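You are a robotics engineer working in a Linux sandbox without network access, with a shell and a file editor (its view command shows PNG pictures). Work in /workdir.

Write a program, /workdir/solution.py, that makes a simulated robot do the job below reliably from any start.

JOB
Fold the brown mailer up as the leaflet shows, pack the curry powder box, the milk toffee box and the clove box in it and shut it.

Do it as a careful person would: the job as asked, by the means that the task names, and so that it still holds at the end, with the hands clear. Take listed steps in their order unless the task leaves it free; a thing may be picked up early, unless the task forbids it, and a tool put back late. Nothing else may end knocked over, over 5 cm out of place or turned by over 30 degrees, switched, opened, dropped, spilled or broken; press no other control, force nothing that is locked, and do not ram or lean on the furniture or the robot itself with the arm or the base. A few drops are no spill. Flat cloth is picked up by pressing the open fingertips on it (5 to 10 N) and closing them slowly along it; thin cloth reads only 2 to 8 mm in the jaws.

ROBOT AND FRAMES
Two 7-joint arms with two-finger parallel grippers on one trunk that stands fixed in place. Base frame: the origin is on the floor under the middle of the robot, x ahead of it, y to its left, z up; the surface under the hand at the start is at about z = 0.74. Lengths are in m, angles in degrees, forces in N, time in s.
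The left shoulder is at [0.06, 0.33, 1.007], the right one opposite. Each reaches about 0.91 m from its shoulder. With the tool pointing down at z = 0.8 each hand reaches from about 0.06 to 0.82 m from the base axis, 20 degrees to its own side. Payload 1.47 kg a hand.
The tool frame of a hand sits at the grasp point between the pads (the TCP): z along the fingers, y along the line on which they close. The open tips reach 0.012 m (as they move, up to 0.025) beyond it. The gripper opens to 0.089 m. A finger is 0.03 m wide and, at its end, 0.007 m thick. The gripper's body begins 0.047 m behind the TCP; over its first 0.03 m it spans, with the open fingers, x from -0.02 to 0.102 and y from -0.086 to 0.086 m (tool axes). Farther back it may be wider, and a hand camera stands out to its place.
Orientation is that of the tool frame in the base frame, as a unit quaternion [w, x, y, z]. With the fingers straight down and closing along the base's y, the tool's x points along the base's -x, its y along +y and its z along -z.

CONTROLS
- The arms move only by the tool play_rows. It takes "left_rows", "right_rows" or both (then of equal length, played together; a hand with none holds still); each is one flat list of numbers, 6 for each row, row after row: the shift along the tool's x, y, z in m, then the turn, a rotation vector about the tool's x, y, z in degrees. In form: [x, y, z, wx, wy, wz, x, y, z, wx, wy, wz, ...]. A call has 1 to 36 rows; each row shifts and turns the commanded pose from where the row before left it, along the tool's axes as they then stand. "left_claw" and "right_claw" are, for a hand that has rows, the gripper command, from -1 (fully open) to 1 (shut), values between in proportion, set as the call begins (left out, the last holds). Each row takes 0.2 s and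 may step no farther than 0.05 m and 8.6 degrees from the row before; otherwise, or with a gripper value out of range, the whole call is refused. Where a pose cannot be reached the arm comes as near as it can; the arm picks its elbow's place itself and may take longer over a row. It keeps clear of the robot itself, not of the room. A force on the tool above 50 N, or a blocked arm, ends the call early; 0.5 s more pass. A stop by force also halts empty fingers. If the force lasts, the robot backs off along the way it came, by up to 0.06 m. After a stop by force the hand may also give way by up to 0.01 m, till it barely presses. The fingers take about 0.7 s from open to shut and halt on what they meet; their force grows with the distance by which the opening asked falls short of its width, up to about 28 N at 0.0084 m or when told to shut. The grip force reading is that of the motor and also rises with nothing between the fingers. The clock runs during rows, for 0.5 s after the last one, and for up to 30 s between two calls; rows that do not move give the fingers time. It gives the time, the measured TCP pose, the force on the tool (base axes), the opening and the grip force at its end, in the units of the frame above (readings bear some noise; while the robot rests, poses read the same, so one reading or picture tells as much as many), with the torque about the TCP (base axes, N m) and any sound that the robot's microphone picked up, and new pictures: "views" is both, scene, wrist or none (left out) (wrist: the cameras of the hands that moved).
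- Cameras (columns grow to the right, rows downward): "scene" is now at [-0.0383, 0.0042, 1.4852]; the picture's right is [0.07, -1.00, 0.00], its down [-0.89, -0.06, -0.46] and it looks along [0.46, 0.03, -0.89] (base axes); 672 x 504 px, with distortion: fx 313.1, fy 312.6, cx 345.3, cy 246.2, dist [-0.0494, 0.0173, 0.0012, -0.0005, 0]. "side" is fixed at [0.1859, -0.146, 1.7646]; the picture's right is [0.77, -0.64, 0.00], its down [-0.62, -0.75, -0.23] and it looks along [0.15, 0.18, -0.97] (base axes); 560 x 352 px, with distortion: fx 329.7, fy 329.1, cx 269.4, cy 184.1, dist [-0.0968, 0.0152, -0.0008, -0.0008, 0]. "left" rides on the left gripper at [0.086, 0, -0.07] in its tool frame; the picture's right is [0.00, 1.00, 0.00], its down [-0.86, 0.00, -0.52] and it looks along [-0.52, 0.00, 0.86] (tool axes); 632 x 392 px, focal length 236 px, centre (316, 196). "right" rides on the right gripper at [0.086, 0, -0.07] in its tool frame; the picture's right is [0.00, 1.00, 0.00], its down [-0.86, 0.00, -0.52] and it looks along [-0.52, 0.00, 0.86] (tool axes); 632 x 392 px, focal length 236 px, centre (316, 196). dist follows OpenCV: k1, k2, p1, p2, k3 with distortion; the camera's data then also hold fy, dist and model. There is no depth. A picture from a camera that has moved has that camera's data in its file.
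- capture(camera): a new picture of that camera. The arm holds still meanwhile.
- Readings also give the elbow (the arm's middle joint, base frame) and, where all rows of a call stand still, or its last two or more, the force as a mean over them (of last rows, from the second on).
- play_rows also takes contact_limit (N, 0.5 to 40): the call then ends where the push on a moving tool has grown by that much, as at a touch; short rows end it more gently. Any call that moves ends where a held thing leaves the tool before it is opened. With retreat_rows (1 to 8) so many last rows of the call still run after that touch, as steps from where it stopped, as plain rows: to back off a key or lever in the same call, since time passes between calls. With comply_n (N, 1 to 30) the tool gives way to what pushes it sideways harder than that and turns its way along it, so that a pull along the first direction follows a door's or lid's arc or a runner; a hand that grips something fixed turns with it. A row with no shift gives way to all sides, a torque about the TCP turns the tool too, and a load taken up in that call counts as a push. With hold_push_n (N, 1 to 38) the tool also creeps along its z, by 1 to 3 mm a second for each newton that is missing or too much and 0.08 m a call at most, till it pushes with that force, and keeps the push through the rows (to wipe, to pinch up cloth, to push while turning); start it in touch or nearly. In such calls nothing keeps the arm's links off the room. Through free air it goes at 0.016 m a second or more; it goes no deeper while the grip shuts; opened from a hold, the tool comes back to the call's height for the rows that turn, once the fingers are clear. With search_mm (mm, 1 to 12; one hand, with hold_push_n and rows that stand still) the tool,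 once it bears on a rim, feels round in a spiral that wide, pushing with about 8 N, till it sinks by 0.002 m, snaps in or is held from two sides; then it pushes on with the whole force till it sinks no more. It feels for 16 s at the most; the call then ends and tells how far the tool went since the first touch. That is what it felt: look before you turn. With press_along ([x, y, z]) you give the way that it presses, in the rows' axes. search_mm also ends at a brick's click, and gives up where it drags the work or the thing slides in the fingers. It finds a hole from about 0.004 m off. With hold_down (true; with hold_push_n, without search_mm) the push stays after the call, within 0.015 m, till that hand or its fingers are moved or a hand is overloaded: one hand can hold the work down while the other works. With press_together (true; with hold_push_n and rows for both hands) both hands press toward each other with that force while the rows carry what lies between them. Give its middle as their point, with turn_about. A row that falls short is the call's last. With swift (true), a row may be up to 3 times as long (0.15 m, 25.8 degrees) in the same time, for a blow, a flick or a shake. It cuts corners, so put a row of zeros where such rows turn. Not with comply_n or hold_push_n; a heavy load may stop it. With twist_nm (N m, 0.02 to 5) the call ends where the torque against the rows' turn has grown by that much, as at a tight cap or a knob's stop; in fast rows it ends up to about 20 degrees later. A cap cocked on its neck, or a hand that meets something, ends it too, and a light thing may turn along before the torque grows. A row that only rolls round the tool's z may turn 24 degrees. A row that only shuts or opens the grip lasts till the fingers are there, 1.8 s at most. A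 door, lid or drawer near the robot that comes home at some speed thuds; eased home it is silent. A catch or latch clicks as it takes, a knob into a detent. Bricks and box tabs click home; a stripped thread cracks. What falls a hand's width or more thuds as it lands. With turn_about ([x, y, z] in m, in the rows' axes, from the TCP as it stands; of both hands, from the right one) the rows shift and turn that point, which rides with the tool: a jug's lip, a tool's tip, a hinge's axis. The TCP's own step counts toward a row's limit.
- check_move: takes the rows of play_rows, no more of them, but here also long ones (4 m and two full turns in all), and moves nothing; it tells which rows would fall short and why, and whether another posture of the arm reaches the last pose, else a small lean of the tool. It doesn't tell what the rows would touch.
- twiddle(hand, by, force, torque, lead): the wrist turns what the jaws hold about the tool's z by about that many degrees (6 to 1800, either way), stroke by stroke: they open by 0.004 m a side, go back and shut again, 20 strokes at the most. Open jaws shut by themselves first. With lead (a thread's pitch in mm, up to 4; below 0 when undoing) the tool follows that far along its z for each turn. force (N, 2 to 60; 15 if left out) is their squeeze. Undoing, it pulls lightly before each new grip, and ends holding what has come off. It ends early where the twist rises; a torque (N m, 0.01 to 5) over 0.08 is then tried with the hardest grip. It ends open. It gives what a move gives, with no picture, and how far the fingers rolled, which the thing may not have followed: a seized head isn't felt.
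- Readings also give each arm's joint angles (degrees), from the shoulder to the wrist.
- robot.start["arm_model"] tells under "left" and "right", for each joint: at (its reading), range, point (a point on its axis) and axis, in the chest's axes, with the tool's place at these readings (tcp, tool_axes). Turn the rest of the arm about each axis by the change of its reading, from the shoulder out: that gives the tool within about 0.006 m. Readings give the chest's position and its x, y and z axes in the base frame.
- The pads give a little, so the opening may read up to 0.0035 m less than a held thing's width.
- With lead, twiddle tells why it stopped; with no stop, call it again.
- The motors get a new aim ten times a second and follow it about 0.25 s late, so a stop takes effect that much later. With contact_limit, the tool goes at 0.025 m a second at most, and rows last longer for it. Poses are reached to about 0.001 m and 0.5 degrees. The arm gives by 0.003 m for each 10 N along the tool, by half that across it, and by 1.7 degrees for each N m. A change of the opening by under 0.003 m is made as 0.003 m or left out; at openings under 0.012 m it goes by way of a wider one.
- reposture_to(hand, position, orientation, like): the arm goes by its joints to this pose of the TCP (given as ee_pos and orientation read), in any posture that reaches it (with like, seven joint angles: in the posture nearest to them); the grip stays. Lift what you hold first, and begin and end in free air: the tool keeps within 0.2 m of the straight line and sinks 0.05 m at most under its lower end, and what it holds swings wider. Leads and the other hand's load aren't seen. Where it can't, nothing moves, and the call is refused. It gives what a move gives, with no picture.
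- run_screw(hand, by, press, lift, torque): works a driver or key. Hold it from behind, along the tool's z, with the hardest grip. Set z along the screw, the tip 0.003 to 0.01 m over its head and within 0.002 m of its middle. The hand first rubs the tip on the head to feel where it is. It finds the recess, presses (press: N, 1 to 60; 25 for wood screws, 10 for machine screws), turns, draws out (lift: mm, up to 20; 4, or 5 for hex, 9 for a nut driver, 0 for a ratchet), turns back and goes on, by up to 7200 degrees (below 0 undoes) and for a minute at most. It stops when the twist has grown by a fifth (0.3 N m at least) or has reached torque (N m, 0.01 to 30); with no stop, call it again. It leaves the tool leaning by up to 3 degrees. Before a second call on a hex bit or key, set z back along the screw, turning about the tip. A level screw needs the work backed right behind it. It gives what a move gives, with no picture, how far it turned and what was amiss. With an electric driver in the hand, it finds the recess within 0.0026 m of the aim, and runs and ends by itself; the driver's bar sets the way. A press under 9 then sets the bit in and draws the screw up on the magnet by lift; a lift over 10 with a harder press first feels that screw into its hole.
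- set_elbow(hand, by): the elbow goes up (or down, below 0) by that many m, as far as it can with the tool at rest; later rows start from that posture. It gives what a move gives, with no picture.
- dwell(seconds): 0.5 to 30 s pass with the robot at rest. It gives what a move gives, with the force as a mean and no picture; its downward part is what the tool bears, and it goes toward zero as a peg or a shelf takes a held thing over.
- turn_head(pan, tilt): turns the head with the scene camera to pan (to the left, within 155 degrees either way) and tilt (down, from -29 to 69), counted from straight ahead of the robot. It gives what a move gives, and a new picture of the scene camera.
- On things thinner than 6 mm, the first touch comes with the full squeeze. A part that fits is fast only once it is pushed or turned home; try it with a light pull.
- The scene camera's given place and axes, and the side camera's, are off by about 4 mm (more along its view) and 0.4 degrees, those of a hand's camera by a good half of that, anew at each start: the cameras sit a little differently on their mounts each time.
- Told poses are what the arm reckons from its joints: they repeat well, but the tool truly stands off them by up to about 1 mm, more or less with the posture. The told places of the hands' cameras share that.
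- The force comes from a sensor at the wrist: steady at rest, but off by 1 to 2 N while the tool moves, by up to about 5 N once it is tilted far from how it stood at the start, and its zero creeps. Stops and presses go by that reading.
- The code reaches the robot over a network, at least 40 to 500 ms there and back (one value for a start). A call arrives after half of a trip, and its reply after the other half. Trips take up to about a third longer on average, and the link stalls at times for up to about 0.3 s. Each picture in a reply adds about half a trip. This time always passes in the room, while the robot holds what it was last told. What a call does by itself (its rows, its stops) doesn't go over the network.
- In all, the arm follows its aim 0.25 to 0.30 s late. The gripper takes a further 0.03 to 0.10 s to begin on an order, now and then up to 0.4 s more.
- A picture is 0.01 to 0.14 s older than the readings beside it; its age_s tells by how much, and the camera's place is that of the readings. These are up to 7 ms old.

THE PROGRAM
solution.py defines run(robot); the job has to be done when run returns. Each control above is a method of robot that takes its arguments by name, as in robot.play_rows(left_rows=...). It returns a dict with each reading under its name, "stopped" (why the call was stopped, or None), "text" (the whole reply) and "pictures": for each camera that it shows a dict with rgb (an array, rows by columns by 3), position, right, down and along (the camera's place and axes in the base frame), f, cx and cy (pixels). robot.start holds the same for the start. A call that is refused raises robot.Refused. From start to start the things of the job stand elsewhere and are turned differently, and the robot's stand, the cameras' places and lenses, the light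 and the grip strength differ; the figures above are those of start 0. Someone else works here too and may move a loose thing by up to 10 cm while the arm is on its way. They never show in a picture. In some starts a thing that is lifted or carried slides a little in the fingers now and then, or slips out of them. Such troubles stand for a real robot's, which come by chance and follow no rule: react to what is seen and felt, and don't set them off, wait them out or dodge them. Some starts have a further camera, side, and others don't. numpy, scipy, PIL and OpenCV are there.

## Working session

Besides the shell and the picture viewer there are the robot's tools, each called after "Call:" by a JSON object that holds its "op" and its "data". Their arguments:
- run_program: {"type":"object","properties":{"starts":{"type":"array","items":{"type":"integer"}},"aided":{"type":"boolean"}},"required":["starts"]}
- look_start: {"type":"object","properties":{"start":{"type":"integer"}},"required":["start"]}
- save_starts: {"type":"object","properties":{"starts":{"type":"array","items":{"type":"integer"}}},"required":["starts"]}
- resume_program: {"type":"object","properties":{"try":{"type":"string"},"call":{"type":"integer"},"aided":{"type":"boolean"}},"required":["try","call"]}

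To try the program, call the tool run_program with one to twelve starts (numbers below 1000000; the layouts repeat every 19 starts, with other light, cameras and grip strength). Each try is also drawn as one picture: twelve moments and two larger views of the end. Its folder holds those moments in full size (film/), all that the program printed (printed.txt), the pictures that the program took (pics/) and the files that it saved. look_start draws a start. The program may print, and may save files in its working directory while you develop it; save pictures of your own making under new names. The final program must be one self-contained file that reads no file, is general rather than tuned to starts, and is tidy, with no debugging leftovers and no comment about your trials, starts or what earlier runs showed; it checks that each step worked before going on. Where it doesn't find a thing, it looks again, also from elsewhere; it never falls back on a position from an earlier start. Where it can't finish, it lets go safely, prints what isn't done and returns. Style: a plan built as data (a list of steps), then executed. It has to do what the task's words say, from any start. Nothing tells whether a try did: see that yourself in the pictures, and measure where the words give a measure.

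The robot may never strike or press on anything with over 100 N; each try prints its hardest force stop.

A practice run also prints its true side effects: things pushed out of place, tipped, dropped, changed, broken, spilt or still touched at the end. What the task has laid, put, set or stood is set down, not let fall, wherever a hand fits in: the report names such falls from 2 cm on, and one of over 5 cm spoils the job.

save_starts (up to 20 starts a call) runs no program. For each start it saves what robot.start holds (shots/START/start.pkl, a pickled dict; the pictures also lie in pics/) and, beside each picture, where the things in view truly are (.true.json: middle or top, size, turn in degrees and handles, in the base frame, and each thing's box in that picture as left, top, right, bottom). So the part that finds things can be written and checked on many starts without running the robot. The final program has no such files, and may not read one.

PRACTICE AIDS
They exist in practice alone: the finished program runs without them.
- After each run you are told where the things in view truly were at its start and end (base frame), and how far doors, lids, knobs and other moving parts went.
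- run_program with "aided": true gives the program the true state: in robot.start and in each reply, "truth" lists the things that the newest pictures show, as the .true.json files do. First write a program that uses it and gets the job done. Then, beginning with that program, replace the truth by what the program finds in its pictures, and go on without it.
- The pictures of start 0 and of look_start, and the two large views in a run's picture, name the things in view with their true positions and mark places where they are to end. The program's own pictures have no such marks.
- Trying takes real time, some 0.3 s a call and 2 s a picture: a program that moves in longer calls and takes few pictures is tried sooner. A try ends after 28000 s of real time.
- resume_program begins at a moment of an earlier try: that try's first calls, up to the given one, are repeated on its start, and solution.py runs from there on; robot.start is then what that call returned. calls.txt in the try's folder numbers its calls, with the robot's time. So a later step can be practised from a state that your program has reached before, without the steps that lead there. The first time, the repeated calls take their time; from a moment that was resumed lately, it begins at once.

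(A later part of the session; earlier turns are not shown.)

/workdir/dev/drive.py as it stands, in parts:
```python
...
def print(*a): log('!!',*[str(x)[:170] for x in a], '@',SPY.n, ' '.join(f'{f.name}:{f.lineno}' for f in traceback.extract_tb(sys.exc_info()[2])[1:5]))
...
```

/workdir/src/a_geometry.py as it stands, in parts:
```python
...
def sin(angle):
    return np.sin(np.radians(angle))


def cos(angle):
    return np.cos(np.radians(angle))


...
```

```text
truly, parts that move: brown mailer back wall turns from 90 (shut) to 0 (open) degrees: -0 at the start, -0.1 to 146.8 on the way, 91.2 at the end; brown mailer lid turns from 90 (shut) to 0 (open) degrees: -0 at the start, -1.2 to 91.2 on the way, 91.2 at the end; brown mailer right back ear turns from 90 (shut) to 0 (open) degrees: 0 at the start, -23.9 to 130.9 on the way, 89.5 at the end; brown mailer right lid wing turns from 90 (shut) to 0 (open) degrees: 0 at the start, 0 to 152 on the way, 89.4 at the end; brown mailer left back ear turns from 90 (shut) to 0 (open) degrees: 0 at the start, -23.9 to 132.6 on the way, 89.5 at the end; brown mailer right outer wall turns from 90 (shut) to 0 (open) degrees: -0 at the start, -2.8 to 90.4 on the way, 89.6 at the end; brown mailer left inner wall turns from 90 (shut) to 0 (open) degrees: 0 at the start, 0 to 110.6 on the way, 90.9 at the end; brown mailer right inner wall turns from 90 (shut) to 0 (open) degrees: 0 at the start, 0 to 109 on the way, 97.2 at the end

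start 22: the program ran to its end; ended at 1369 s after 589 calls; force stops 0; side effects: none; picture: runs/061_start22/film.png
truly, at the start (base frame, m): brown mailer middle [0.341, 0.214, 0.741], turned -70.0 degrees; curry powder box middle [0.281, -0.033, 0.75], turned -108.0 degrees; brown mailer inside top [0.345, 0.215, 0.743], turned -70.0 degrees; milk toffee box middle [0.473, -0.087, 0.749], turned 85.0 degrees; clove box middle [0.355, -0.175, 0.749], turned 33.0 degrees; brown mailer right inner wall middle [0.407, 0.032, 0.741], turned to 0.0 degrees (shut 90.0, open 0.0); brown mailer left back ear middle [0.382, 0.353, 0.741], turned to 0.0 degrees (shut 90.0, open 0.0); press spindle middle [0.495, 0.505, 0.789], turned 0.0 degrees; brown mailer left lid wing middle [0.468, 0.373, 0.741], turned to 0.0 degrees (shut 90.0, open 0.0); brown mailer back wall middle [0.423, 0.243, 0.741], turned to -0.0 degrees (shut 90.0, open 0.0); brown mailer lid middle [0.504, 0.272, 0.741], turned to -0.0 degrees (shut 90.0, open 0.0); brown mailer right wall top middle [0.396, 0.063, 0.741], turned to 0.0 degrees (shut 90.0, open 0.0); brown mailer left outer wall middle [0.298, 0.333, 0.741], turned to -0.0 degrees (shut 90.0, open 0.0); brown mailer left wall top middle [0.287, 0.365, 0.741], turned to 0.0 degrees (shut 90.0, open 0.0); brown mailer tuck flap middle [0.58, 0.3, 0.741], turned to -0.0 degrees (shut 90.0, open 0.0); brown mailer right outer wall middle [0.384, 0.095, 0.741], turned to -0.0 degrees (shut 90.0, open 0.0)
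truly, at the end (base frame, m): brown mailer middle [0.398, 0.167, 0.741], turned -91.0 degrees; curry powder box middle [0.404, 0.223, 0.753], turned -1.0 degrees; brown mailer inside top [0.402, 0.167, 0.743], turned -91.0 degrees; milk toffee box middle [0.397, 0.108, 0.752], turned -180.0 degrees; clove box middle [0.398, 0.167, 0.752], turned 179.0 degrees; brown mailer left wall top middle [0.4, 0.26, 0.803], turned to 84.4 degrees (shut 90.0, open 0.0); brown mailer right wall top middle [0.397, 0.075, 0.803], turned to 81.9 degrees (shut 90.0, open 0.0); brown mailer left lid wing middle [0.4, 0.252, 0.778], turned to 90.8 degrees (shut 90.0, open 0.0); brown mailer right lid wing middle [0.397, 0.083, 0.778], turned to 89.0 degrees (shut 90.0, open 0.0); brown mailer left outer wall middle [0.4, 0.263, 0.772], turned to 89.6 degrees (shut 90.0, open 0.0); brown mailer right outer wall middle [0.397, 0.071, 0.772], turned to 89.6 degrees (shut 90.0, open 0.0); brown mailer left inner wall middle [0.4, 0.256, 0.773], turned to 94.9 degrees (shut 90.0, open 0.0); brown mailer right inner wall middle [0.397, 0.079, 0.773], turned to 97.4 degrees (shut 90.0, open 0.0); brown mailer left front ear middle [0.368, 0.261, 0.771], turned to 89.5 degrees (shut 90.0, open 0.0); brown mailer right front ear middle [0.365, 0.075, 0.771], turned to 89.5 degrees (shut 90.0, open 0.0); brown mailer left back ear middle [0.43, 0.26, 0.77], turned to 89.5 degrees (shut 90.0, open 0.0)
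truly, parts that move: brown mailer right inner wall turns from 90 (shut) to 0 (open) degrees: 0 at the start, 0 to 109.1 on the way, 97.4 at the end; brown mailer left back ear turns from 90 (shut) to 0 (open) degrees: 0 at the start, -23.6 to 132.1 on the way, 89.5 at the end; brown mailer left lid wing turns from 90 (shut) to 0 (open) degrees: 0 at the start, 0 to 154.5 on the way, 90.8 at the end; brown mailer back wall turns from 90 (shut) to 0 (open) degrees: -0 at the start, -0.1 to 146.7 on the way, 91.2 at the end; brown mailer lid turns from 90 (shut) to 0 (open) degrees: -0 at the start, -0.9 to 91.2 on the way, 91.2 at the end; brown mailer right wall top turns from 90 (shut) to 0 (open) degrees: 0 at the start, -1.1 to 98.3 on the way, 81.9 at the end; brown mailer left outer wall turns from 90 (shut) to 0 (open) degrees: -0 at the start, -0 to 90.4 on the way, 89.6 at the end; brown mailer left wall top turns from 90 (shut) to 0 (open) degrees: 0 at the start, 0 to 99.3 on the way, 84.4 at the end

start 24: the program ran to its end; ended at 1340 s after 611 calls; force stops 0; side effects: none; picture: runs/061_start24/film.png
truly, at the start (base frame, m): brown mailer middle [0.365, 0.168, 0.741], turned -102.0 degrees; curry powder box middle [0.295, -0.126, 0.75], turned 116.0 degrees; brown mailer inside top [0.369, 0.167, 0.743], turned -102.0 degrees; milk toffee box middle [0.62, -0.108, 0.749], turned -75.0 degrees; clove box middle [0.452, -0.088, 0.749], turned -144.0 degrees; brown mailer left back ear middle [0.474, 0.265, 0.741], turned to 0.0 degrees (shut 90.0, open 0.0); brown mailer left outer wall middle [0.392, 0.292, 0.741], turned to -0.0 degrees (shut 90.0, open 0.0); brown mailer left wall top middle [0.399, 0.325, 0.741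], turned to 0.0 degrees (shut 90.0, open 0.0); brown mailer left lid wing middle [0.557, 0.237, 0.741], turned to 0.0 degrees (shut 90.0, open 0.0); brown mailer left inner wall middle [0.406, 0.357, 0.741], turned to 0.0 degrees (shut 90.0, open 0.0); brown mailer back wall middle [0.451, 0.15, 0.741], turned to -0.0 degrees (shut 90.0, open 0.0); brown mailer lid middle [0.534, 0.132, 0.741], turned to -0.0 degrees (shut 90.0, open 0.0); brown mailer left front ear middle [0.306, 0.3, 0.741], turned to -0.0 degrees (shut 90.0, open 0.0); press spindle middle [0.495, 0.505, 0.789], turned 0.0 degrees; brown mailer front wall middle [0.281, 0.186, 0.741], turned to 0.0 degrees (shut 90.0, open 0.0); brown mailer right inner wall middle [0.325, -0.022, 0.741], turned to 0.0 degrees (shut 90.0, open 0.0)
truly, at the end (base frame, m): brown mailer middle [0.397, 0.144, 0.741], turned -82.0 degrees; curry powder box middle [0.392, 0.201, 0.753], turned -173.0 degrees; brown mailer inside top [0.401, 0.145, 0.743], turned -82.0 degrees; milk toffee box middle [0.406, 0.085, 0.752], turned 11.0 degrees; clove box middle [0.398, 0.144, 0.752], turned 8.0 degrees; brown mailer right wall top middle [0.411, 0.052, 0.803], turned to 83.6 degrees (shut 90.0, open 0.0); brown mailer left wall top middle [0.384, 0.236, 0.803], turned to 84.1 degrees (shut 90.0, open 0.0); brown mailer right lid wing middle [0.41, 0.061, 0.778], turned to 89.9 degrees (shut 90.0, open 0.0); brown mailer left lid wing middle [0.386, 0.227, 0.778], turned to 91.0 degrees (shut 90.0, open 0.0); brown mailer right outer wall middle [0.411, 0.049, 0.772], turned to 89.6 degrees (shut 90.0, open 0.0); brown mailer right inner wall middle [0.41, 0.056, 0.773], turned to 95.7 degrees (shut 90.0, open 0.0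); brown mailer left outer wall middle [0.383, 0.239, 0.772], turned to 89.6 degrees (shut 90.0, open 0.0); brown mailer right front ear middle [0.379, 0.048, 0.771], turned to 89.5 degrees (shut 90.0, open 0.0); brown mailer left inner wall middle [0.384, 0.232, 0.773], turned to 95.2 degrees (shut 90.0, open 0.0); brown mailer left front ear middle [0.352, 0.231, 0.771], turned to 89.5 degrees (shut 90.0, open 0.0); brown mailer right back ear middle [0.441, 0.057, 0.77], turned to 89.5 degrees (shut 90.0, open 0.0)
truly, parts that move: brown mailer left back ear turns from 90 (shut) to 0 (open) degrees: 0 at the start, -24.2 to 132 on the way, 89.5 at the end; brown mailer left outer wall turns from 90 (shut) to 0 (open) degrees: -0 at the start, -0 to 90.4 on the way, 89.6 at the end; brown mailer left wall top turns from 90 (shut) to 0 (open) degrees: 0 at the start, 0 to 99.3 on the way, 84.1 at the end; brown mailer left lid wing turns from 90 (shut) to 0 (open) degrees: 0 at the start, 0 to 155.1 on the way, 91 at the end; brown mailer left inner wall turns from 90 (shut) to 0 (open) degrees: 0 at the start, 0 to 110.4 on the way, 95.2 at the end; brown mailer back wall turns from 90 (shut) to 0 (open) degrees: -0 at the start, -0 to 146.9 on the way, 91.2 at the end; brown mailer lid turns from 90 (shut) to 0 (open) degrees: -0 at the start, -1.2 to 91.2 on the way, 91.2 at the end; brown mailer left front ear turns from 90 (shut) to 0 (open) degrees: -0 at the start, -16.5 to 138.8 on the way, 89.5 at the end

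start 25: the program ran to its end; ended at 1156 s after 578 calls; force stops 0; side effects: none; picture: runs/061_start25/film.png
truly, at the start (base frame, m): brown mailer middle [0.373, 0.201, 0.741], turned -100.0 degrees; curry powder box middle [0.313, -0.089, 0.75], turned 121.0 degrees; brown mailer inside top [0.377, 0.2, 0.743], turned -100.0 degrees; milk toffee box middle [0.53, -0.024, 0.749], turned -25.0 degrees; clove box middle [0.469, -0.117, 0.749], turned -96.0 degrees; brown mailer back wall middle [0.459, 0.186, 0.741], turned to -0.0 degrees (shut 90.0, open 0.0); brown mailer right inner wall middle [0.34, 0.01, 0.741], turned to 0.0 degrees (shut 90.0, open 0.0); brown mailer left back ear middle [0.477, 0.302, 0.741], turned to 0.0 degrees (shut 90.0, open 0.0); brown mailer left outer wall middle [0.394, 0.326, 0.741], turned to -0.0 degrees (shut 90.0, open 0.0); brown mailer front wall middle [0.287, 0.216, 0.741], turned to 0.0 degrees (shut 90.0, open 0.0); brown mailer right wall top middle [0.345, 0.043, 0.741], turned to 0.0 degrees (shut 90.0, open 0.0); brown mailer lid middle [0.543, 0.171, 0.741], turned to -0.0 degrees (shut 90.0, open 0.0); brown mailer right back ear middle [0.437, 0.071, 0.741], turned to 0.0 degrees (shut 90.0, open 0.0); brown mailer left wall top middle [0.4, 0.359, 0.741], turned to 0.0 degrees (shut 90.0, open 0.0); brown mailer right outer wall middle [0.351, 0.076, 0.741], turned to -0.0 degrees (shut 90.0, open 0.0); brown mailer left front ear middle [0.309, 0.331, 0.741], turned to -0.0 degrees (shut 90.0, open 0.0)
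truly, at the end (base frame, m): brown mailer middle [0.403, 0.157, 0.741], turned -78.0 degrees; curry powder box middle [0.395, 0.214, 0.753], turned -169.0 degrees; brown mailer inside top [0.407, 0.158, 0.743], turned -78.0 degrees; milk toffee box middle [0.416, 0.099, 0.752], turned 12.0 degrees; clove box middle [0.408, 0.158, 0.752], turned 11.0 degrees; brown mailer right wall top middle [0.421, 0.066, 0.803], turned to 83.4 degrees (shut 90.0, open 0.0); brown mailer left wall top middle [0.384, 0.248, 0.803], turned to 85.2 degrees (shut 90.0, open 0.0); brown mailer right lid wing middle [0.42, 0.075, 0.778], turned to 91.2 degrees (shut 90.0, open 0.0); brown mailer left lid wing middle [0.387, 0.24, 0.778], turned to 90.1 degrees (shut 90.0, open 0.0); brown mailer left outer wall middle [0.383, 0.251, 0.772], turned to 89.6 degrees (shut 90.0, open 0.0); brown mailer right outer wall middle [0.422, 0.063, 0.772], turned to 89.6 degrees (shut 90.0, open 0.0); brown mailer right inner wall middle [0.42, 0.07, 0.773], turned to 95.8 degrees (shut 90.0, open 0.0); brown mailer left inner wall middle [0.385, 0.244, 0.773], turned to 94.1 degrees (shut 90.0, open 0.0); brown mailer left front ear middle [0.353, 0.241, 0.771], turned to 89.5 degrees (shut 90.0, open 0.0); brown mailer right front ear middle [0.39, 0.06, 0.771], turned to 89.5 degrees (shut 90.0, open 0.0); brown mailer right back ear middle [0.452, 0.072, 0.77], turned to 89.5 degrees (shut 90.0, open 0.0)
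truly, parts that move: brown mailer back wall turns from 90 (shut) to 0 (open) degrees: -0 at the start, -0.1 to 146.4 on the way, 90.9 at the end; brown mailer right inner wall turns from 90 (shut) to 0 (open) degrees: 0 at the start, 0 to 109.1 on the way, 95.8 at the end; brown mailer left back ear turns from 90 (shut) to 0 (open) degrees: 0 at the start, -22.8 to 133.1 on the way, 89.5 at the end; brown mailer left outer wall turns from 90 (shut) to 0 (open) degrees: -0 at the start, -0 to 90.4 on the way, 89.6 at the end; brown mailer front wall turns from 90 (shut) to 0 (open) degrees: 0 at the start, 0 to 142.4 on the way, 89.2 at the end; brown mailer right wall top turns from 90 (shut) to 0 (open) degrees: 0 at the start, -1.1 to 99.2 on the way, 83.4 at the end; brown mailer lid turns from 90 (shut) to 0 (open) degrees: -0 at the start, -1.3 to 91.5 on the way, 91.5 at the end; brown mailer right back ear turns from 90 (shut) to 0 (open) degrees: 0 at the start, -22.8 to 134 on the way, 89.5 at the end

start 26: the program ran to its end; ended at 1588 s after 691 calls; force stops 0; side effects: none; picture: runs/061_start26/film.png
truly, at the start (base frame, m): brown mailer middle [0.323, 0.091, 0.741], turned -88.0 degrees; curry powder box middle [0.294, -0.197, 0.75], turned -86.0 degrees; brown mailer inside top [0.327, 0.092, 0.743], turned -88.0 degrees; milk toffee box middle [0.381, -0.247, 0.749], turned 159.0 degrees; clove box middle [0.592, -0.242, 0.749], turned 134.0 degrees; cup lid middle [0.617, -0.4, 0.746], turned 90.0 degrees; cup lid middle [0.535, -0.422, 0.746], turned 90.0 degrees; brown mailer lid middle [0.495, 0.098, 0.741], turned to -0.0 degrees (shut 90.0, open 0.0); brown mailer back wall middle [0.41, 0.095, 0.741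], turned to -0.0 degrees (shut 90.0, open 0.0); brown mailer right lid wing middle [0.5, -0.009, 0.741], turned to 0.0 degrees (shut 90.0, open 0.0); brown mailer right back ear middle [0.413, -0.023, 0.741], turned to 0.0 degrees (shut 90.0, open 0.0); brown mailer tuck flap middle [0.577, 0.101, 0.741], turned to -0.0 degrees (shut 90.0, open 0.0); brown mailer left lid wing middle [0.492, 0.205, 0.741], turned to 0.0 degrees (shut 90.0, open 0.0); cup lid middle [0.531, -0.504, 0.746], turned 90.0 degrees; brown mailer left back ear middle [0.404, 0.212, 0.741], turned to 0.0 degrees (shut 90.0, open 0.0); brown mailer right outer wall middle [0.328, -0.035, 0.741], turned to -0.0 degrees (shut 90.0, open 0.0)
truly, at the end (base frame, m): brown mailer middle [0.405, 0.094, 0.741], turned -87.0 degrees; curry powder box middle [0.403, 0.157, 0.753], turned 2.0 degrees; brown mailer inside top [0.409, 0.094, 0.743], turned -87.0 degrees; milk toffee box middle [0.404, 0.032, 0.752], turned -175.0 degrees; clove box middle [0.4, 0.094, 0.752], turned -177.0 degrees; brown mailer right lid wing middle [0.406, 0.009, 0.816], turned to 88.9 degrees (shut 90.0, open 0.0); brown mailer left lid wing middle [0.398, 0.179, 0.816], turned to 88.7 degrees (shut 90.0, open 0.0); brown mailer tuck flap middle [0.344, 0.091, 0.858], turned to 50.0 degrees (shut 90.0, open 0.0); brown mailer right wall top middle [0.409, 0.002, 0.803], turned to 84.0 degrees (shut 90.0, open 0.0); brown mailer left wall top middle [0.4, 0.187, 0.803], turned to 86.4 degrees (shut 90.0, open 0.0); brown mailer lid middle [0.415, 0.095, 0.834], turned to 53.8 degrees (shut 90.0, open 0.0); brown mailer right outer wall middle [0.41, -0.002, 0.772], turned to 89.6 degrees (shut 90.0, open 0.0); brown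 mailer right inner wall middle [0.409, 0.005, 0.773], turned to 95.3 degrees (shut 90.0, open 0.0); brown mailer right front ear middle [0.378, 0.0, 0.77], turned to 89.5 degrees (shut 90.0, open 0.0); brown mailer left outer wall middle [0.4, 0.19, 0.772], turned to 89.6 degrees (shut 90.0, open 0.0); brown mailer left front ear middle [0.369, 0.185, 0.77], turned to 89.5 degrees (shut 90.0, open 0.0)
truly, parts that move: brown mailer lid turns from 90 (shut) to 0 (open) degrees: -0 at the start, -0.7 to 86.6 on the way, 53.8 at the end; brown mailer back wall turns from 90 (shut) to 0 (open) degrees: -0 at the start, -0 to 146.7 on the way, 91.2 at the end; brown mailer right lid wing turns from 90 (shut) to 0 (open) degrees: 0 at the start, 0 to 154.8 on the way, 88.9 at the end; brown mailer right back ear turns from 90 (shut) to 0 (open) degrees: 0 at the start, -23.6 to 131.4 on the way, 89.5 at the end; brown mailer tuck flap turns from 90 (shut) to 0 (open) degrees: -0 at the start, -0.7 to 107 on the way, 50 at the end; brown mailer left lid wing turns from 90 (shut) to 0 (open) degrees: 0 at the start, 0 to 150.8 on the way, 88.7 at the end; brown mailer left back ear turns from 90 (shut) to 0 (open) degrees: 0 at the start, -24.7 to 134.2 on the way, 89.5 at the end; brown mailer right outer wall turns from 90 (shut) to 0 (open) degrees: -0 at the start, -1.9 to 90.4 on the way, 89.6 at the end

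start 29: the program ran to its end; ended at 577 s after 271 calls; force stops 0; side effects: none; picture: runs/061_start29/film.png
truly, at the start (base frame, m): brown mailer middle [0.397, 0.142, 0.741], turned -60.0 degrees; curry powder box middle [0.383, -0.155, 0.75], turned 84.0 degrees; brown mailer inside top [0.4, 0.144, 0.743], turned -60.0 degrees; milk toffee box middle [0.517, -0.117, 0.749], turned 173.0 degrees; clove box middle [0.527, -0.213, 0.749], turned -154.0 degrees; brown mailer back wall middle [0.473, 0.186, 0.741], turned to -0.0 degrees (shut 90.0, open 0.0); brown mailer right back ear middle [0.53, 0.083, 0.741], turned to 0.0 degrees (shut 90.0, open 0.0); brown mailer right outer wall middle [0.46, 0.033, 0.741], turned to -0.0 degrees (shut 90.0, open 0.0); brown mailer front wall middle [0.322, 0.099, 0.741], turned to 0.0 degrees (shut 90.0, open 0.0); brown mailer right inner wall middle [0.494, -0.026, 0.741], turned to 0.0 degrees (shut 90.0, open 0.0); brown mailer right wall top middle [0.477, 0.003, 0.741], turned to 0.0 degrees (shut 90.0, open 0.0); brown mailer lid middle [0.546, 0.228, 0.741], turned to -0.0 degrees (shut 90.0, open 0.0); cup lid middle [0.535, -0.372, 0.746], turned 90.0 degrees; brown mailer right front ear middle [0.381, -0.002, 0.741], turned to -0.0 degrees (shut 90.0, open 0.0); brown mailer right lid wing middle [0.6, 0.136, 0.741], turned to 0.0 degrees (shut 90.0, open 0.0); brown mailer left back ear middle [0.413, 0.287, 0.741], turned to 0.0 degrees (shut 90.0, open 0.0)
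truly, at the end (base frame, m): brown mailer middle [0.347, 0.128, 0.742], turned -102.0 degrees; curry powder box middle [0.384, -0.156, 0.75], turned 82.0 degrees; brown mailer inside top [0.351, 0.128, 0.743], turned -102.0 degrees; milk toffee box middle [0.517, -0.117, 0.749], turned 173.0 degrees; clove box middle [0.527, -0.213, 0.749], turned -154.0 degrees; brown mailer right lid wing middle [0.428, 0.001, 0.816], turned to -0.8 degrees (shut 90.0, open 0.0); brown mailer tuck flap middle [0.439, 0.108, 0.896], turned to 1.3 degrees (shut 90.0, open 0.0); brown mailer right front ear middle [0.261, 0.027, 0.77], turned to -6.3 degrees (shut 90.0, open 0.0); brown mailer right wall top middle [0.312, -0.028, 0.742], turned to -0.7 degrees (shut 90.0, open 0.0); brown mailer right outer wall middle [0.32, 0.005, 0.742], turned to 0.2 degrees (shut 90.0, open 0.0); brown mailer right inner wall middle [0.305, -0.061, 0.742], turned to 0.6 degrees (shut 90.0, open 0.0); brown mailer right back ear middle [0.404, -0.004, 0.75], turned to -1.5 degrees (shut 90.0, open 0.0); brown mailer lid middle [0.451, 0.106, 0.815], turned to 79.8 degrees (shut 90.0, open 0.0); brown mailer front wall middle [0.288, 0.141, 0.772], turned to 83.7 degrees (shut 90.0, open 0.0); brown mailer left lid wing middle [0.474, 0.21, 0.816], turned to -0.8 degrees (shut 90.0, open 0.0); brown mailer left front ear middle [0.311, 0.256, 0.77], turned to -6.3 degrees (shut 90.0, open 0.0)
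truly, parts that move: brown mailer back wall turns from 90 (shut) to 0 (open) degrees: -0 at the start, -0.1 to 144.7 on the way, 18.4 at the end; brown mailer right back ear turns from 90 (shut) to 0 (open) degrees: 0 at the start, -18.9 to 0.1 on the way, -1.5 at the end; brown mailer right outer wall turns from 90 (shut) to 0 (open) degrees: -0 at the start, -1.5 to 0.4 on the way, 0.2 at the end; brown mailer front wall turns from 90 (shut) to 0 (open) degrees: 0 at the start, 0 to 143 on the way, 83.7 at the end; brown mailer right inner wall turns from 90 (shut) to 0 (open) degrees: 0 at the start, 0 to 1.6 on the way, 0.6 at the end; brown mailer right wall top turns from 90 (shut) to 0 (open) degrees: 0 at the start, -1.1 to 0 on the way, -0.7 at the end; brown mailer lid turns from 90 (shut) to 0 (open) degrees: -0 at the start, -0.1 to 134.8 on the way, 79.8 at the end; brown mailer right front ear turns from 90 (shut) to 0 (open) degrees: -0 at the start, -18.2 to -0 on the way, -6.3 at the end

start 30: the program ran to its end; ended at 1170 s after 589 calls; force stops 0; side effects: none; picture: runs/061_start30/film.png
truly, at the start (base frame, m): brown mailer middle [0.427, 0.208, 0.741], turned -82.0 degrees; curry powder box middle [0.334, -0.08, 0.75], turned -175.0 degrees; brown mailer inside top [0.431, 0.209, 0.743], turned -82.0 degrees; milk toffee box middle [0.37, -0.202, 0.749], turned 85.0 degrees; clove box middle [0.605, 0.03, 0.749], turned 93.0 degrees; brown mailer front wall middle [0.341, 0.196, 0.741], turned to 0.0 degrees (shut 90.0, open 0.0); brown mailer left outer wall middle [0.41, 0.333, 0.741], turned to -0.0 degrees (shut 90.0, open 0.0); brown mailer left front ear middle [0.327, 0.313, 0.741], turned to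 -0.0 degrees (shut 90.0, open 0.0); brown mailer back wall middle [0.514, 0.22, 0.741], turned to -0.0 degrees (shut 90.0, open 0.0); brown mailer left wall top middle [0.406, 0.367, 0.741], turned to 0.0 degrees (shut 90.0, open 0.0); brown mailer left back ear middle [0.497, 0.336, 0.741], turned to 0.0 degrees (shut 90.0, open 0.0); brown mailer right inner wall middle [0.453, 0.016, 0.741], turned to 0.0 degrees (shut 90.0, open 0.0); brown mailer left inner wall middle [0.401, 0.4, 0.741], turned to 0.0 degrees (shut 90.0, open 0.0); brown mailer right front ear middle [0.358, 0.08, 0.741], turned to -0.0 degrees (shut 90.0, open 0.0); brown mailer right outer wall middle [0.444, 0.083, 0.741], turned to -0.0 degrees (shut 90.0, open 0.0); brown mailer right wall top middle [0.449, 0.049, 0.741], turned to 0.0 degrees (shut 90.0, open 0.0)
truly, at the end (base frame, m): brown mailer middle [0.395, 0.155, 0.741], turned -89.0 degrees; curry powder box middle [0.393, 0.213, 0.753], turned -179.0 degrees; brown mailer inside top [0.399, 0.156, 0.743], turned -89.0 degrees; milk toffee box middle [0.399, 0.097, 0.752], turned -176.0 degrees; clove box middle [0.397, 0.156, 0.752], turned -179.0 degrees; brown mailer right wall top middle [0.396, 0.063, 0.803], turned to 83.5 degrees (shut 90.0, open 0.0); brown mailer left wall top middle [0.393, 0.248, 0.803], turned to 87.2 degrees (shut 90.0, open 0.0); brown mailer right lid wing middle [0.397, 0.071, 0.778], turned to 89.0 degrees (shut 90.0, open 0.0); brown mailer left lid wing middle [0.393, 0.24, 0.778], turned to 91.0 degrees (shut 90.0, open 0.0); brown mailer right outer wall middle [0.396, 0.059, 0.772], turned to 89.6 degrees (shut 90.0, open 0.0); brown mailer right inner wall middle [0.396, 0.067, 0.773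], turned to 95.7 degrees (shut 90.0, open 0.0); brown mailer left outer wall middle [0.393, 0.251, 0.772], turned to 89.6 degrees (shut 90.0, open 0.0); brown mailer left inner wall middle [0.393, 0.244, 0.773], turned to 92.1 degrees (shut 90.0, open 0.0); brown mailer right front ear middle [0.364, 0.062, 0.771], turned to 89.5 degrees (shut 90.0, open 0.0); brown mailer left front ear middle [0.361, 0.247, 0.771], turned to 89.5 degrees (shut 90.0, open 0.0); brown mailer right back ear middle [0.427, 0.063, 0.77], turned to 89.5 degrees (shut 90.0, open 0.0)
truly, parts that move: brown mailer front wall turns from 90 (shut) to 0 (open) degrees: 0 at the start, 0 to 141.7 on the way, 89.2 at the end; brown mailer left outer wall turns from 90 (shut) to 0 (open) degrees: -0 at the start, -0 to 90.4 on the way, 89.6 at the end; brown mailer left front ear turns from 90 (shut) to 0 (open) degrees: -0 at the start, -14.1 to 138.7 on the way, 89.5 at the end; brown mailer back wall turns from 90 (shut) to 0 (open) degrees: -0 at the start, -0.1 to 146.3 on the way, 91.2 at the end; brown mailer left wall top turns from 90 (shut) to 0 (open) degrees: 0 at the start, 0 to 99.2 on the way, 87.2 at the end; brown mailer left back ear turns from 90 (shut) to 0 (open) degrees: 0 at the start, -22.3 to 131.1 on the way, 89.5 at the end; brown mailer right inner wall turns from 90 (shut) to 0 (open) degrees: 0 at the start, 0 to 99.6 on the way, 95.7 at the end; brown mailer left inner wall turns from 90 (shut) to 0 (open) degrees: 0 at the start, 0 to 110.1 on the way, 92.1 at the end

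start 33: the program ran to its end; ended at 1379 s after 665 calls; force stops 0; side effects: none; picture: runs/061_start33/film.png
truly, at the start (base frame, m): brown mailer middle [0.416, 0.275, 0.741], turned -85.0 degrees; curry powder box middle [0.339, -0.041, 0.75], turned 134.0 degrees; brown mailer inside top [0.42, 0.275, 0.743], turned -85.0 degrees; milk toffee box middle [0.583, 0.002, 0.749], turned 22.0 degrees; clove box middle [0.463, -0.034, 0.749], turned -103.0 degrees; brown mailer right inner wall middle [0.431, 0.082, 0.741], turned to 0.0 degrees (shut 90.0, open 0.0); press spindle middle [0.545, 0.555, 0.789], turned 0.0 degrees; brown mailer right wall top middle [0.429, 0.115, 0.741], turned to 0.0 degrees (shut 90.0, open 0.0); brown mailer left back ear middle [0.492, 0.399, 0.741], turned to 0.0 degrees (shut 90.0, open 0.0); brown mailer left outer wall middle [0.406, 0.401, 0.741], turned to -0.0 degrees (shut 90.0, open 0.0); brown mailer left wall top middle [0.403, 0.435, 0.741], turned to 0.0 degrees (shut 90.0, open 0.0); brown mailer right outer wall middle [0.426, 0.149, 0.741], turned to -0.0 degrees (shut 90.0, open 0.0); brown mailer back wall middle [0.503, 0.282, 0.741], turned to -0.0 degrees (shut 90.0, open 0.0); brown mailer left lid wing middle [0.58, 0.395, 0.741], turned to 0.0 degrees (shut 90.0, open 0.0); brown mailer left inner wall middle [0.401, 0.468, 0.741], turned to 0.0 degrees (shut 90.0, open 0.0); brown mailer right back ear middle [0.511, 0.165, 0.741], turned to 0.0 degrees (shut 90.0, open 0.0)
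truly, at the end (base frame, m): brown mailer middle [0.387, 0.229, 0.741], turned -98.0 degrees; curry powder box middle [0.397, 0.284, 0.753], turned 173.0 degrees; brown mailer inside top [0.39, 0.228, 0.743], turned -98.0 degrees; milk toffee box middle [0.381, 0.171, 0.752], turned 173.0 degrees; clove box middle [0.382, 0.229, 0.752], turned -8.0 degrees; brown mailer right wall top middle [0.374, 0.137, 0.803], turned to 83.9 degrees (shut 90.0, open 0.0); brown mailer left wall top middle [0.399, 0.321, 0.803], turned to 86.7 degrees (shut 90.0, open 0.0); brown mailer right lid wing middle [0.376, 0.144, 0.778], turned to 89.0 degrees (shut 90.0, open 0.0); brown mailer left lid wing middle [0.398, 0.312, 0.778], turned to 90.1 degrees (shut 90.0, open 0.0); brown mailer left outer wall middle [0.399, 0.324, 0.772], turned to 89.6 degrees (shut 90.0, open 0.0); brown mailer right outer wall middle [0.374, 0.133, 0.772], turned to 89.6 degrees (shut 90.0, open 0.0); brown mailer right inner wall middle [0.375, 0.141, 0.773], turned to 95.4 degrees (shut 90.0, open 0.0); brown mailer left inner wall middle [0.398, 0.317, 0.773], turned to 92.6 degrees (shut 90.0, open 0.0); brown mailer left front ear middle [0.367, 0.325, 0.771], turned to 89.5 degrees (shut 90.0, open 0.0); brown mailer right front ear middle [0.343, 0.141, 0.771], turned to 89.5 degrees (shut 90.0, open 0.0); brown mailer right back ear middle [0.405, 0.133, 0.77], turned to 89.5 degrees (shut 90.0, open 0.0)
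truly, parts that move: brown mailer right inner wall turns from 90 (shut) to 0 (open) degrees: 0 at the start, 0 to 109.2 on the way, 95.4 at the end; brown mailer right wall top turns from 90 (shut) to 0 (open) degrees: 0 at the start, -1 to 98.8 on the way, 83.9 at the end; brown mailer left back ear turns from 90 (shut) to 0 (open) degrees: 0 at the start, -23 to 133.8 on the way, 89.5 at the end; brown mailer left outer wall turns from 90 (shut) to 0 (open) degrees: -0 at the start, -0 to 90.4 on the way, 89.6 at the end; brown mailer left wall top turns from 90 (shut) to 0 (open) degrees: 0 at the start, 0 to 99.2 on the way, 86.7 at the end; brown mailer right outer wall turns from 90 (shut) to 0 (open) degrees: -0 at the start, -1 to 90.4 on the way, 89.6 at the end; brown mailer back wall turns from 90 (shut) to 0 (open) degrees: -0 at the start, -0.1 to 146.4 on the way, 91.2 at the end; brown mailer left lid wing turns from 90 (shut) to 0 (open) degrees: 0 at the start, 0 to 154 on the way, 90.1 at the end

start 35: the program ran to its end; ended at 1236 s after 615 calls; force stops 0; side effects: none; picture: runs/061_start35/film.png
truly, at the start (base frame, m): brown mailer middle [0.393, 0.182, 0.741], turned -68.0 degrees; curry powder box middle [0.267, -0.065, 0.75], turned 118.0 degrees; brown mailer inside top [0.397, 0.183, 0.743], turned -68.0 degrees; milk toffee box middle [0.37, -0.109, 0.749], turned 32.0 degrees; clove box middle [0.499, -0.144, 0.749], turned 53.0 degrees; brown mailer back wall middle [0.474, 0.214, 0.741], turned to -0.0 degrees (shut 90.0, open 0.0); brown mailer lid middle [0.553, 0.246, 0.741], turned to -0.0 degrees (shut 90.0, open 0.0); brown mailer right back ear middle [0.516, 0.104, 0.741], turned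 to 0.0 degrees (shut 90.0, open 0.0); brown mailer left back ear middle [0.429, 0.322, 0.741], turned to 0.0 degrees (shut 90.0, open 0.0); brown mailer right lid wing middle [0.594, 0.147, 0.741], turned to 0.0 degrees (shut 90.0, open 0.0); brown mailer left lid wing middle [0.514, 0.345, 0.741], turned to 0.0 degrees (shut 90.0, open 0.0); brown mailer tuck flap middle [0.629, 0.276, 0.741], turned to -0.0 degrees (shut 90.0, open 0.0); brown mailer right outer wall middle [0.44, 0.064, 0.741], turned to 0.0 degrees (shut 90.0, open 0.0); brown mailer left outer wall middle [0.346, 0.299, 0.741], turned to -0.0 degrees (shut 90.0, open 0.0); brown mailer right wall top middle [0.453, 0.033, 0.741], turned to -0.0 degrees (shut 90.0, open 0.0); brown mailer front wall middle [0.313, 0.149, 0.741], turned to 0.0 degrees (shut 90.0, open 0.0)
truly, at the end (base frame, m): brown mailer middle [0.398, 0.166, 0.741], turned -91.0 degrees; curry powder box middle [0.399, 0.223, 0.753], turned 179.0 degrees; brown mailer inside top [0.402, 0.166, 0.743], turned -91.0 degrees; milk toffee box middle [0.393, 0.107, 0.752], turned 178.0 degrees; clove box middle [0.395, 0.166, 0.752], turned 179.0 degrees; brown mailer right wall top middle [0.396, 0.073, 0.803], turned to 81.7 degrees (shut 90.0, open 0.0); brown mailer left wall top middle [0.399, 0.259, 0.803], turned to 87.4 degrees (shut 90.0, open 0.0); brown mailer right lid wing middle [0.397, 0.081, 0.778], turned to 89.3 degrees (shut 90.0, open 0.0); brown mailer left lid wing middle [0.4, 0.251, 0.778], turned to 89.0 degrees (shut 90.0, open 0.0); brown mailer right outer wall middle [0.396, 0.07, 0.772], turned to 89.6 degrees (shut 90.0, open 0.0); brown mailer left outer wall middle [0.399, 0.262, 0.772], turned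 to 89.5 degrees (shut 90.0, open 0.0); brown mailer right inner wall middle [0.396, 0.077, 0.773], turned to 97.6 degrees (shut 90.0, open 0.0); brown mailer left inner wall middle [0.399, 0.255, 0.773], turned to 91.9 degrees (shut 90.0, open 0.0); brown mailer left front ear middle [0.367, 0.259, 0.771], turned to 89.5 degrees (shut 90.0, open 0.0); brown mailer right front ear middle [0.364, 0.074, 0.771], turned to 89.5 degrees (shut 90.0, open 0.0); brown mailer right back ear middle [0.427, 0.073, 0.77], turned to 89.5 degrees (shut 90.0, open 0.0)
truly, parts that move: brown mailer back wall turns from 90 (shut) to 0 (open) degrees: -0 at the start, -0.1 to 146.3 on the way, 91.2 at the end; brown mailer lid turns from 90 (shut) to 0 (open) degrees: -0 at the start, -0.9 to 91.2 on the way, 91.2 at the end; brown mailer right back ear turns from 90 (shut) to 0 (open) degrees: 0 at the start, -22.6 to 129.4 on the way, 89.5 at the end; brown mailer left back ear turns from 90 (shut) to 0 (open) degrees: 0 at the start, -22.6 to 131.4 on the way, 89.5 at the end; brown mailer right lid wing turns from 90 (shut) to 0 (open) degrees: 0 at the start, 0 to 152.7 on the way, 89.3 at the end; brown mailer left lid wing turns from 90 (shut) to 0 (open) degrees: 0 at the start, 0 to 150.9 on the way, 89 at the end; brown mailer tuck flap turns from 90 (shut) to 0 (open) degrees: -0 at the start, -0.3 to 111.2 on the way, 88.4 at the end; brown mailer right outer wall turns from 90 (shut) to 0 (open) degrees: 0 at the start, -1.8 to 90.4 on the way, 89.6 at the end

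start 37: the program ran to its end; ended at 1286 s after 590 calls; force stops 0; side effects: none; picture: runs/061_start37/film.png
truly, at the start (base frame, m): brown mailer middle [0.381, 0.184, 0.741], turned -96.0 degrees; curry powder box middle [0.543, -0.032, 0.75], turned 82.0 degrees; brown mailer inside top [0.385, 0.183, 0.743], turned -96.0 degrees; milk toffee box middle [0.314, -0.115, 0.749], turned 70.0 degrees; clove box middle [0.432, -0.071, 0.749], turned 10.0 degrees; cup lid middle [0.485, -0.272, 0.746], turned 90.0 degrees; brown mailer left back ear middle [0.477, 0.292, 0.741], turned to 0.0 degrees (shut 90.0, open 0.0); brown mailer back wall middle [0.467, 0.175, 0.741], turned to -0.0 degrees (shut 90.0, open 0.0); cup lid middle [0.567, -0.25, 0.746], turned 90.0 degrees; brown mailer left outer wall middle [0.393, 0.309, 0.741], turned to -0.0 degrees (shut 90.0, open 0.0); brown mailer right inner wall middle [0.362, -0.009, 0.741], turned to 0.0 degrees (shut 90.0, open 0.0); brown mailer left lid wing middle [0.563, 0.273, 0.741], turned to 0.0 degrees (shut 90.0, open 0.0); brown mailer left wall top middle [0.396, 0.343, 0.741], turned to 0.0 degrees (shut 90.0, open 0.0); brown mailer lid middle [0.552, 0.167, 0.741], turned to -0.0 degrees (shut 90.0, open 0.0); brown mailer right wall top middle [0.365, 0.024, 0.741], turned to 0.0 degrees (shut 90.0, open 0.0); brown mailer left inner wall middle [0.399, 0.376, 0.741], turned to 0.0 degrees (shut 90.0, open 0.0)
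truly, at the end (base frame, m): brown mailer middle [0.414, 0.221, 0.741], turned -106.0 degrees; curry powder box middle [0.433, 0.272, 0.753], turned 163.0 degrees; brown mailer inside top [0.418, 0.22, 0.743], turned -106.0 degrees; milk toffee box middle [0.397, 0.163, 0.752], turned 165.0 degrees; clove box middle [0.414, 0.219, 0.752], turned -16.0 degrees; brown mailer right wall top middle [0.388, 0.132, 0.803], turned to 83.4 degrees (shut 90.0, open 0.0); brown mailer left wall top middle [0.44, 0.31, 0.803], turned to 88.8 degrees (shut 90.0, open 0.0); brown mailer right lid wing middle [0.391, 0.139, 0.778], turned to 89.0 degrees (shut 90.0, open 0.0); brown mailer left lid wing middle [0.438, 0.301, 0.778], turned to 91.3 degrees (shut 90.0, open 0.0); brown mailer left outer wall middle [0.441, 0.313, 0.772], turned to 89.5 degrees (shut 90.0, open 0.0); brown mailer right outer wall middle [0.387, 0.129, 0.772], turned to 89.6 degrees (shut 90.0, open 0.0); brown mailer right inner wall middle [0.389, 0.135, 0.773], turned to 95.9 degrees (shut 90.0, open 0.0); brown mailer left inner wall middle [0.439, 0.306, 0.773], turned to 90.5 degrees (shut 90.0, open 0.0); brown mailer left front ear middle [0.409, 0.319, 0.771], turned to 89.5 degrees (shut 90.0, open 0.0); brown mailer right front ear middle [0.357, 0.141, 0.771], turned to 89.5 degrees (shut 90.0, open 0.0); brown mailer left back ear middle [0.469, 0.301, 0.77], turned to 89.5 degrees (shut 90.0, open 0.0)
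truly, parts that move: brown mailer left back ear turns from 90 (shut) to 0 (open) degrees: 0 at the start, -24.5 to 131.8 on the way, 89.5 at the end; brown mailer back wall turns from 90 (shut) to 0 (open) degrees: -0 at the start, -0.1 to 147 on the way, 91.2 at the end; brown mailer left outer wall turns from 90 (shut) to 0 (open) degrees: -0 at the start, -0 to 90.4 on the way, 89.5 at the end; brown mailer right inner wall turns from 90 (shut) to 0 (open) degrees: 0 at the start, 0 to 109.4 on the way, 95.9 at the end; brown mailer left lid wing turns from 90 (shut) to 0 (open) degrees: 0 at the start, 0 to 155.8 on the way, 91.3 at the end; brown mailer left wall top turns from 90 (shut) to 0 (open) degrees: 0 at the start, 0 to 99.1 on the way, 88.8 at the end; brown mailer lid turns from 90 (shut) to 0 (open) degrees: -0 at the start, -1.1 to 91.2 on the way, 91.2 at the end; brown mailer right wall top turns from 90 (shut) to 0 (open) degrees: 0 at the start, -1.1 to 98.8 on the way, 83.4 at the end
```

```bash
cd /workdir; for s in 19 20 21 22 24 25 26 29 30 33 35 37; do grep -h "^!!" runs/061_start$s/log.txt | sed 's/the force on the tool changed by as much as was asked.*@/TOUCH @/' | cut -c1-135 | head -4 | sed "s/^/$s /"; done; echo; awk '/^== 2/{p=1} p' runs/061_start29/log.txt | grep -v "perch\|stand_aside\|pry" | cut -c1-130 | head -42
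```

```text
24 !! pack the milk toffee box: stopped in row 6 (right hand): the held thing left the tool; the commanded pose is now the measured one @ 
26 !! fold the left ears in: the left hand did not get where it was sent @ 192 fold_ears:1144 fold_ear:1125 go:459 play:600
29 !! fold the right ears in: the mailer does not look as it should @ 152 fold_ears:1141 confirm:837 spied:1727 locate:813
29 !! fold the right ears in: the right hand did not get where it was sent @ 204 fold_ears:1144 fold_ear:1123 go:459 play:600
29 !! fold the right ears in: the right hand did not get where it was sent @ 248 fold_ears:1144 fold_ear:1123 go:459 play:600
33 !! fold the left ears in: the left hand did not get where it was sent @ 199 fold_ears:1144 fold_ear:1125 go:459 play:600

== 2 raise the back wall n 67 t 149
   >> 72 r [402.7 140.9  32. ] err [-0.  -1.1  0. ] sup 0.94 [0.2 0.3 0.1] F=84 lFE=-7 rFE=-7
   PLACE [402.7 140.9  32. ] -> [338.7 196.9   0. ] crowding [0.] [1.] depth [93.8]
74 grip_front_wall r[-57.6 -38.9 80. ] F[-0.2 -0.2 0.2] g34.1  
75 grip_front_wall r[-57.9 -38. 28. ] F[-0.5 -0.2 -0.2]  
76 grasp r[-57.8 -38.1 28. ] F[-0.1 -0.3 -0. ] g2.9  
77 make_room r[-94.9 78.2 28.3] F[-0.2 0.1 0.1]  
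78 make_room r[-57.9 -40. 28.2] F[-0.2 -0.2 -0. ] g32.0  
79 make_room r[-58.2 -39.6 137.6] F[0.1 0. -0.3]  
   >> 84 r [337.3 195.1  -0.1] err [-0.  -0.6  0. ] sup 0.98 [0.2 0.3 0.1] F=84 lFE=-7 rFE=-7
   >> 85 r [337.3 194.9  -0.2] err [-0.  -0.8  0. ] sup 0.98 [0.2 0.3 0.1] F=84 lFE=-7 rFE=-7
86 raise_back_wall r[-11. -162.7 156.7] F[0.4 -0.5 -0.1] g60.3  
87 raise_back_wall r[-11.2 -163.3 136.6] F[-0.2 -0.2 -0.3] g60.3  
88 pin r[-11.4 -164.1 45.4] F[0.2 0.1 -0.1]  
89 pin r[-9.8 -162.6 19.3] F[-0.1 -0.2 0. ]  
90 pin r[-9.7 -162.1 9. ] F[-0.3 -0.4 0.7] TOUCH 
91 pin r[-8.4 -161.6 7.9] F[-4.6 -3.7 23.3]  
   >> 94 l [338.4 196.9  -0.2] err [ 0.8  0.9 -0. ] sup 0.90 [0.2 0.3 0.1] F=84 lFE=-7 rFE=-7
95 raise_back_wall l[315.1 -35.5 200.2] F[0.3 -0.3 -0.3] g40.0 (30)  
106 lift_edge l[294.7 -34.8 3.3] F[3.7 1.7 -0.6] (30)  
107 lift_edge l[291. -36.2 32.7] F[1.7 0.3 -0.8] (30)  
108 lift_edge l[283.2 -34.7 61.4] F[2.4 -0.5 -1. ] (30)  
109 lift_edge l[272.2 -34.6 87.7] F[2. 0.1 -1.1] (30)  
110 lift_edge l[258.8 -34.6 112.4] F[1.7 0.2 -1.2] (30)  
111 lift_edge l[243.7 -35.3 135.3] F[2.6 0.3 -0.5] (30)  
112 raise_back_wall l[89.3 -35.7 210.4] F[1.9 0.2 -0.5] (30)  
113 raise_back_wall l[-15.3 -34.9 189.3] F[1.5 0.4 -0.2] (29)  
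114 raise_back_wall l[-31.6 -35.8 179.9] F[1.2 -0.1 0.5] g0.0 (29)  
115 raise_back_wall l[84. -35. 49.8] F[1.2 0.3 0.3] (30)  
116 raise_back_wall l[33. -35.3 38.2] F[5.7 1.2 2.4] (30)  
117 raise_back_wall l[27.8 -35.3 32.5] F[6.7 3.1 7.4] (30)  
118 raise_back_wall l[125.3 -34.7 48.9] F[0.7 0.1 -0.4] ERR[-5 0 -6 0 0 0] J[42 12 -20 129 9 45 15] (30)  
121 raise_back_wall r[-11.1 -163.5 44.4] F[0.2 0.2 0. ] HELD 
122 raise_back_wall r[-9.4 -162.9 137.4] F[0.3 0. 0.1]  
   >> 127 r [336.7 195.7   0.2] err [-0.3 -0.3  0.2] sup 0.94 [0.2 0.4 0.1] lBE=-6 lFE=-6 Lid=18 rBE=-6 rFE=-6 T=1
   GAUGE {'back wall': 95} lBE=-6 lFE=-6 Lid=18 rBE=-6 rFE=-6 T=1
== 3 fold the right ears in n 127 t 307
   >> 128 r [336.6 195.8   0.2] err [-0.4 -0.2  0.2] sup 0.91 [0.2 0.4 0.1] lBE=-6 lFE=-6 Lid=18 rBE=-6 rFE=-6 T=1
   PLACE [336.6 195.8   0.2] -> [344.6 131.8 -12. ] crowding [0.] [4.2] depth [99.7]
130 grip_front_wall r[-58.9 -39.8 79.1] F[0.5 -0.3 0. ] g34.1  
131 grip_front_wall r[-58.5 -39.6 26.8] F[0.1 -0.1 0.1]  
132 grasp r[-58.4 -39.5 26.7] F[0.1 0.1 0.1] g2.9  
```

```bash
cd /workdir && for s in 26 35; do echo "--- $s"; awk '/^== 13/{p=1} p' runs/061_start$s/log.txt | cut -c1-175 | sed 's/B=.*Lid/Lid/; s/l[BFIOT][A-Za-z]*=[0-9]* //g; s/r[BFIOT][A-Za-z]*=[0-9]* //g' | grep -v "perch\|stand_aside" | head -12; awk '/^== 13/{p=1} p' runs/061_start$s/log.txt | grep ">>" | sed -n 2,3p | cut -c1-70; done; for s in 19 20 21 22 24 25 26 30 33 35 37; do awk '/^== 13/{p=1} p' runs/061_start$s/log.txt | grep ">>" | sed -n '1p;3p' | python3 -c "
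import sys,re,numpy as np
v=[np.array(re.sub(r'[\[\]]',' ',l).split()[3:10][:3]+re.sub(r'[\[\]]',' ',l).split()[7:10],float) for l in sys.stdin]
t=[a[:3]-a[3:] for a in v]; y=np.radians(t[0][2]); d=t[1]-t[0]; e=v[0][3:]
print($s,'err u %.1f'%(e[0]*np.cos(y)+e[1]*np.sin(y)),'slid u %.1f v %.1f yaw %.1f'%(d[0]*np.cos(y)+d[1]*np.sin(y),-d[0]*np.sin(y)+d[1]*np.cos(y),d[2]))"; done
```

```text
--- 26
== 13 shut the lid n 606 t 1405
   >> 610 r [374.1  97.    3.6] err [ 0.3 -0.4  0.2] sup 0.94 [0.2 0.3 0.2] B=89 F=90 lW=88 rW=91 T=60
611 shut_lid r[50.8 -25. 245.8] F[-0. -0.2 0.2] g40.2  
612 shut_lid r[56.7 -25.3 195.8] F[0.2 -0.4 0.1]  
613 shut_lid r[41.5 -25.4 167.5] F[-0.1 -0.9 3.3]  
614 shut_lid r[10.5 -25.1 151.5] F[-0.1 0.1 3.9] g32.4  
615 shut_lid r[-6.4 -24.5 127.9] F[-0.8 -0.1 3.5] g38.6  
616 shut_lid r[-16.7 -24.4 104.3] F[-1.1 0.1 3.7] g40.2  
617 shut_lid r[-21.1 -24. 89.6] F[1.7 -1.7 16.5] g44.5 ERR[3 1 7 0 -1 0] J[3 15 58 131 -57 40 10]  
618 shut_lid r[-21.7 -24.1 94. ] F[-0.5 0.1 2.7] HELD 
619 shut_lid r[-27.1 -25.1 87. ] F[-0.7 -0.3 2.2] HELD 
620 shut_lid r[-27. -25.1 87.4] F[0.5 -0.6 1.1]  
   >> 635 l [375.2  96.1   3.3] err [-2.5 -0.6  0.1] sup 0.93 [0.7 0.4
   >> 636 r [377.5  96.    3.6] err [-0.2 -0.6  0.4] sup 0.96 [0.7 0.4
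--- 35
== 13 shut the lid n 586 t 1181
   >> 590 r [400.4 166.3  -0.6] err [ 0.8 -0.6 -0.5] sup 0.94 [0.2 0.3 0.2] Lid=1 rW=89 T=61
591 shut_lid r[49.8 -24.6 243.1] F[0.8 -0.1 0. ] g40.0  
592 shut_lid r[53.3 -24.7 194.4] F[0.7 -0.2 0. ]  
593 shut_lid r[40.6 -24.6 168.4] F[-0.3 0.1 3.1]  
594 shut_lid r[10.1 -24.7 152.9] F[0.7 -0.4 3.6] g33.3  
595 shut_lid r[-7.3 -23.9 129.9] F[-0.8 -0.6 4.7] g38.5  
596 shut_lid r[-18.6 -24. 105.3] F[-0.5 0.8 3.7] g41.1  
597 shut_lid r[-25.7 -24.4 82.2] F[0.4 0.8 2.7] g41.1  
598 shut_lid r[-26.4 -24.4 84.4] F[0.5 0.1 0.5] HELD 
599 shut_lid r[-27.3 -25. 88.7] F[1.6 -0.7 2.6]  
600 shut_lid r[-32.2 -24.6 69.5] F[0.8 -0.5 2.2]  
   >> 614 l [397.5 166.3  -1.1] err [-0.2  0.3 -0.1] sup 0.95 [0.3 0.4
   >> 615 r [397.9 165.   -1.2] err [ 0.3 -1.  -0.3] sup 0.98 [0.3 0.4
19 err u 0.5 slid u -2.5 v -1.8 yaw -0.6
20 err u 0.6 slid u 0.5 v -1.1 yaw 0.0
21 err u 1.0 slid u 1.5 v -2.1 yaw -0.8
22 err u 0.2 slid u -1.1 v -1.4 yaw -0.7
24 err u 0.4 slid u -1.2 v -2.2 yaw -0.6
25 err u 1.2 slid u -1.6 v -0.9 yaw -0.1
26 err u 0.3 slid u 3.8 v -1.0 yaw -0.2
30 err u 0.0 slid u -1.9 v -0.6 yaw -0.0
33 err u -0.1 slid u -0.2 v -1.0 yaw -0.7
35 err u 0.8 slid u -2.0 v -0.9 yaw -0.8
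37 err u 0.9 slid u -0.8 v -0.8 yaw -0.1
```

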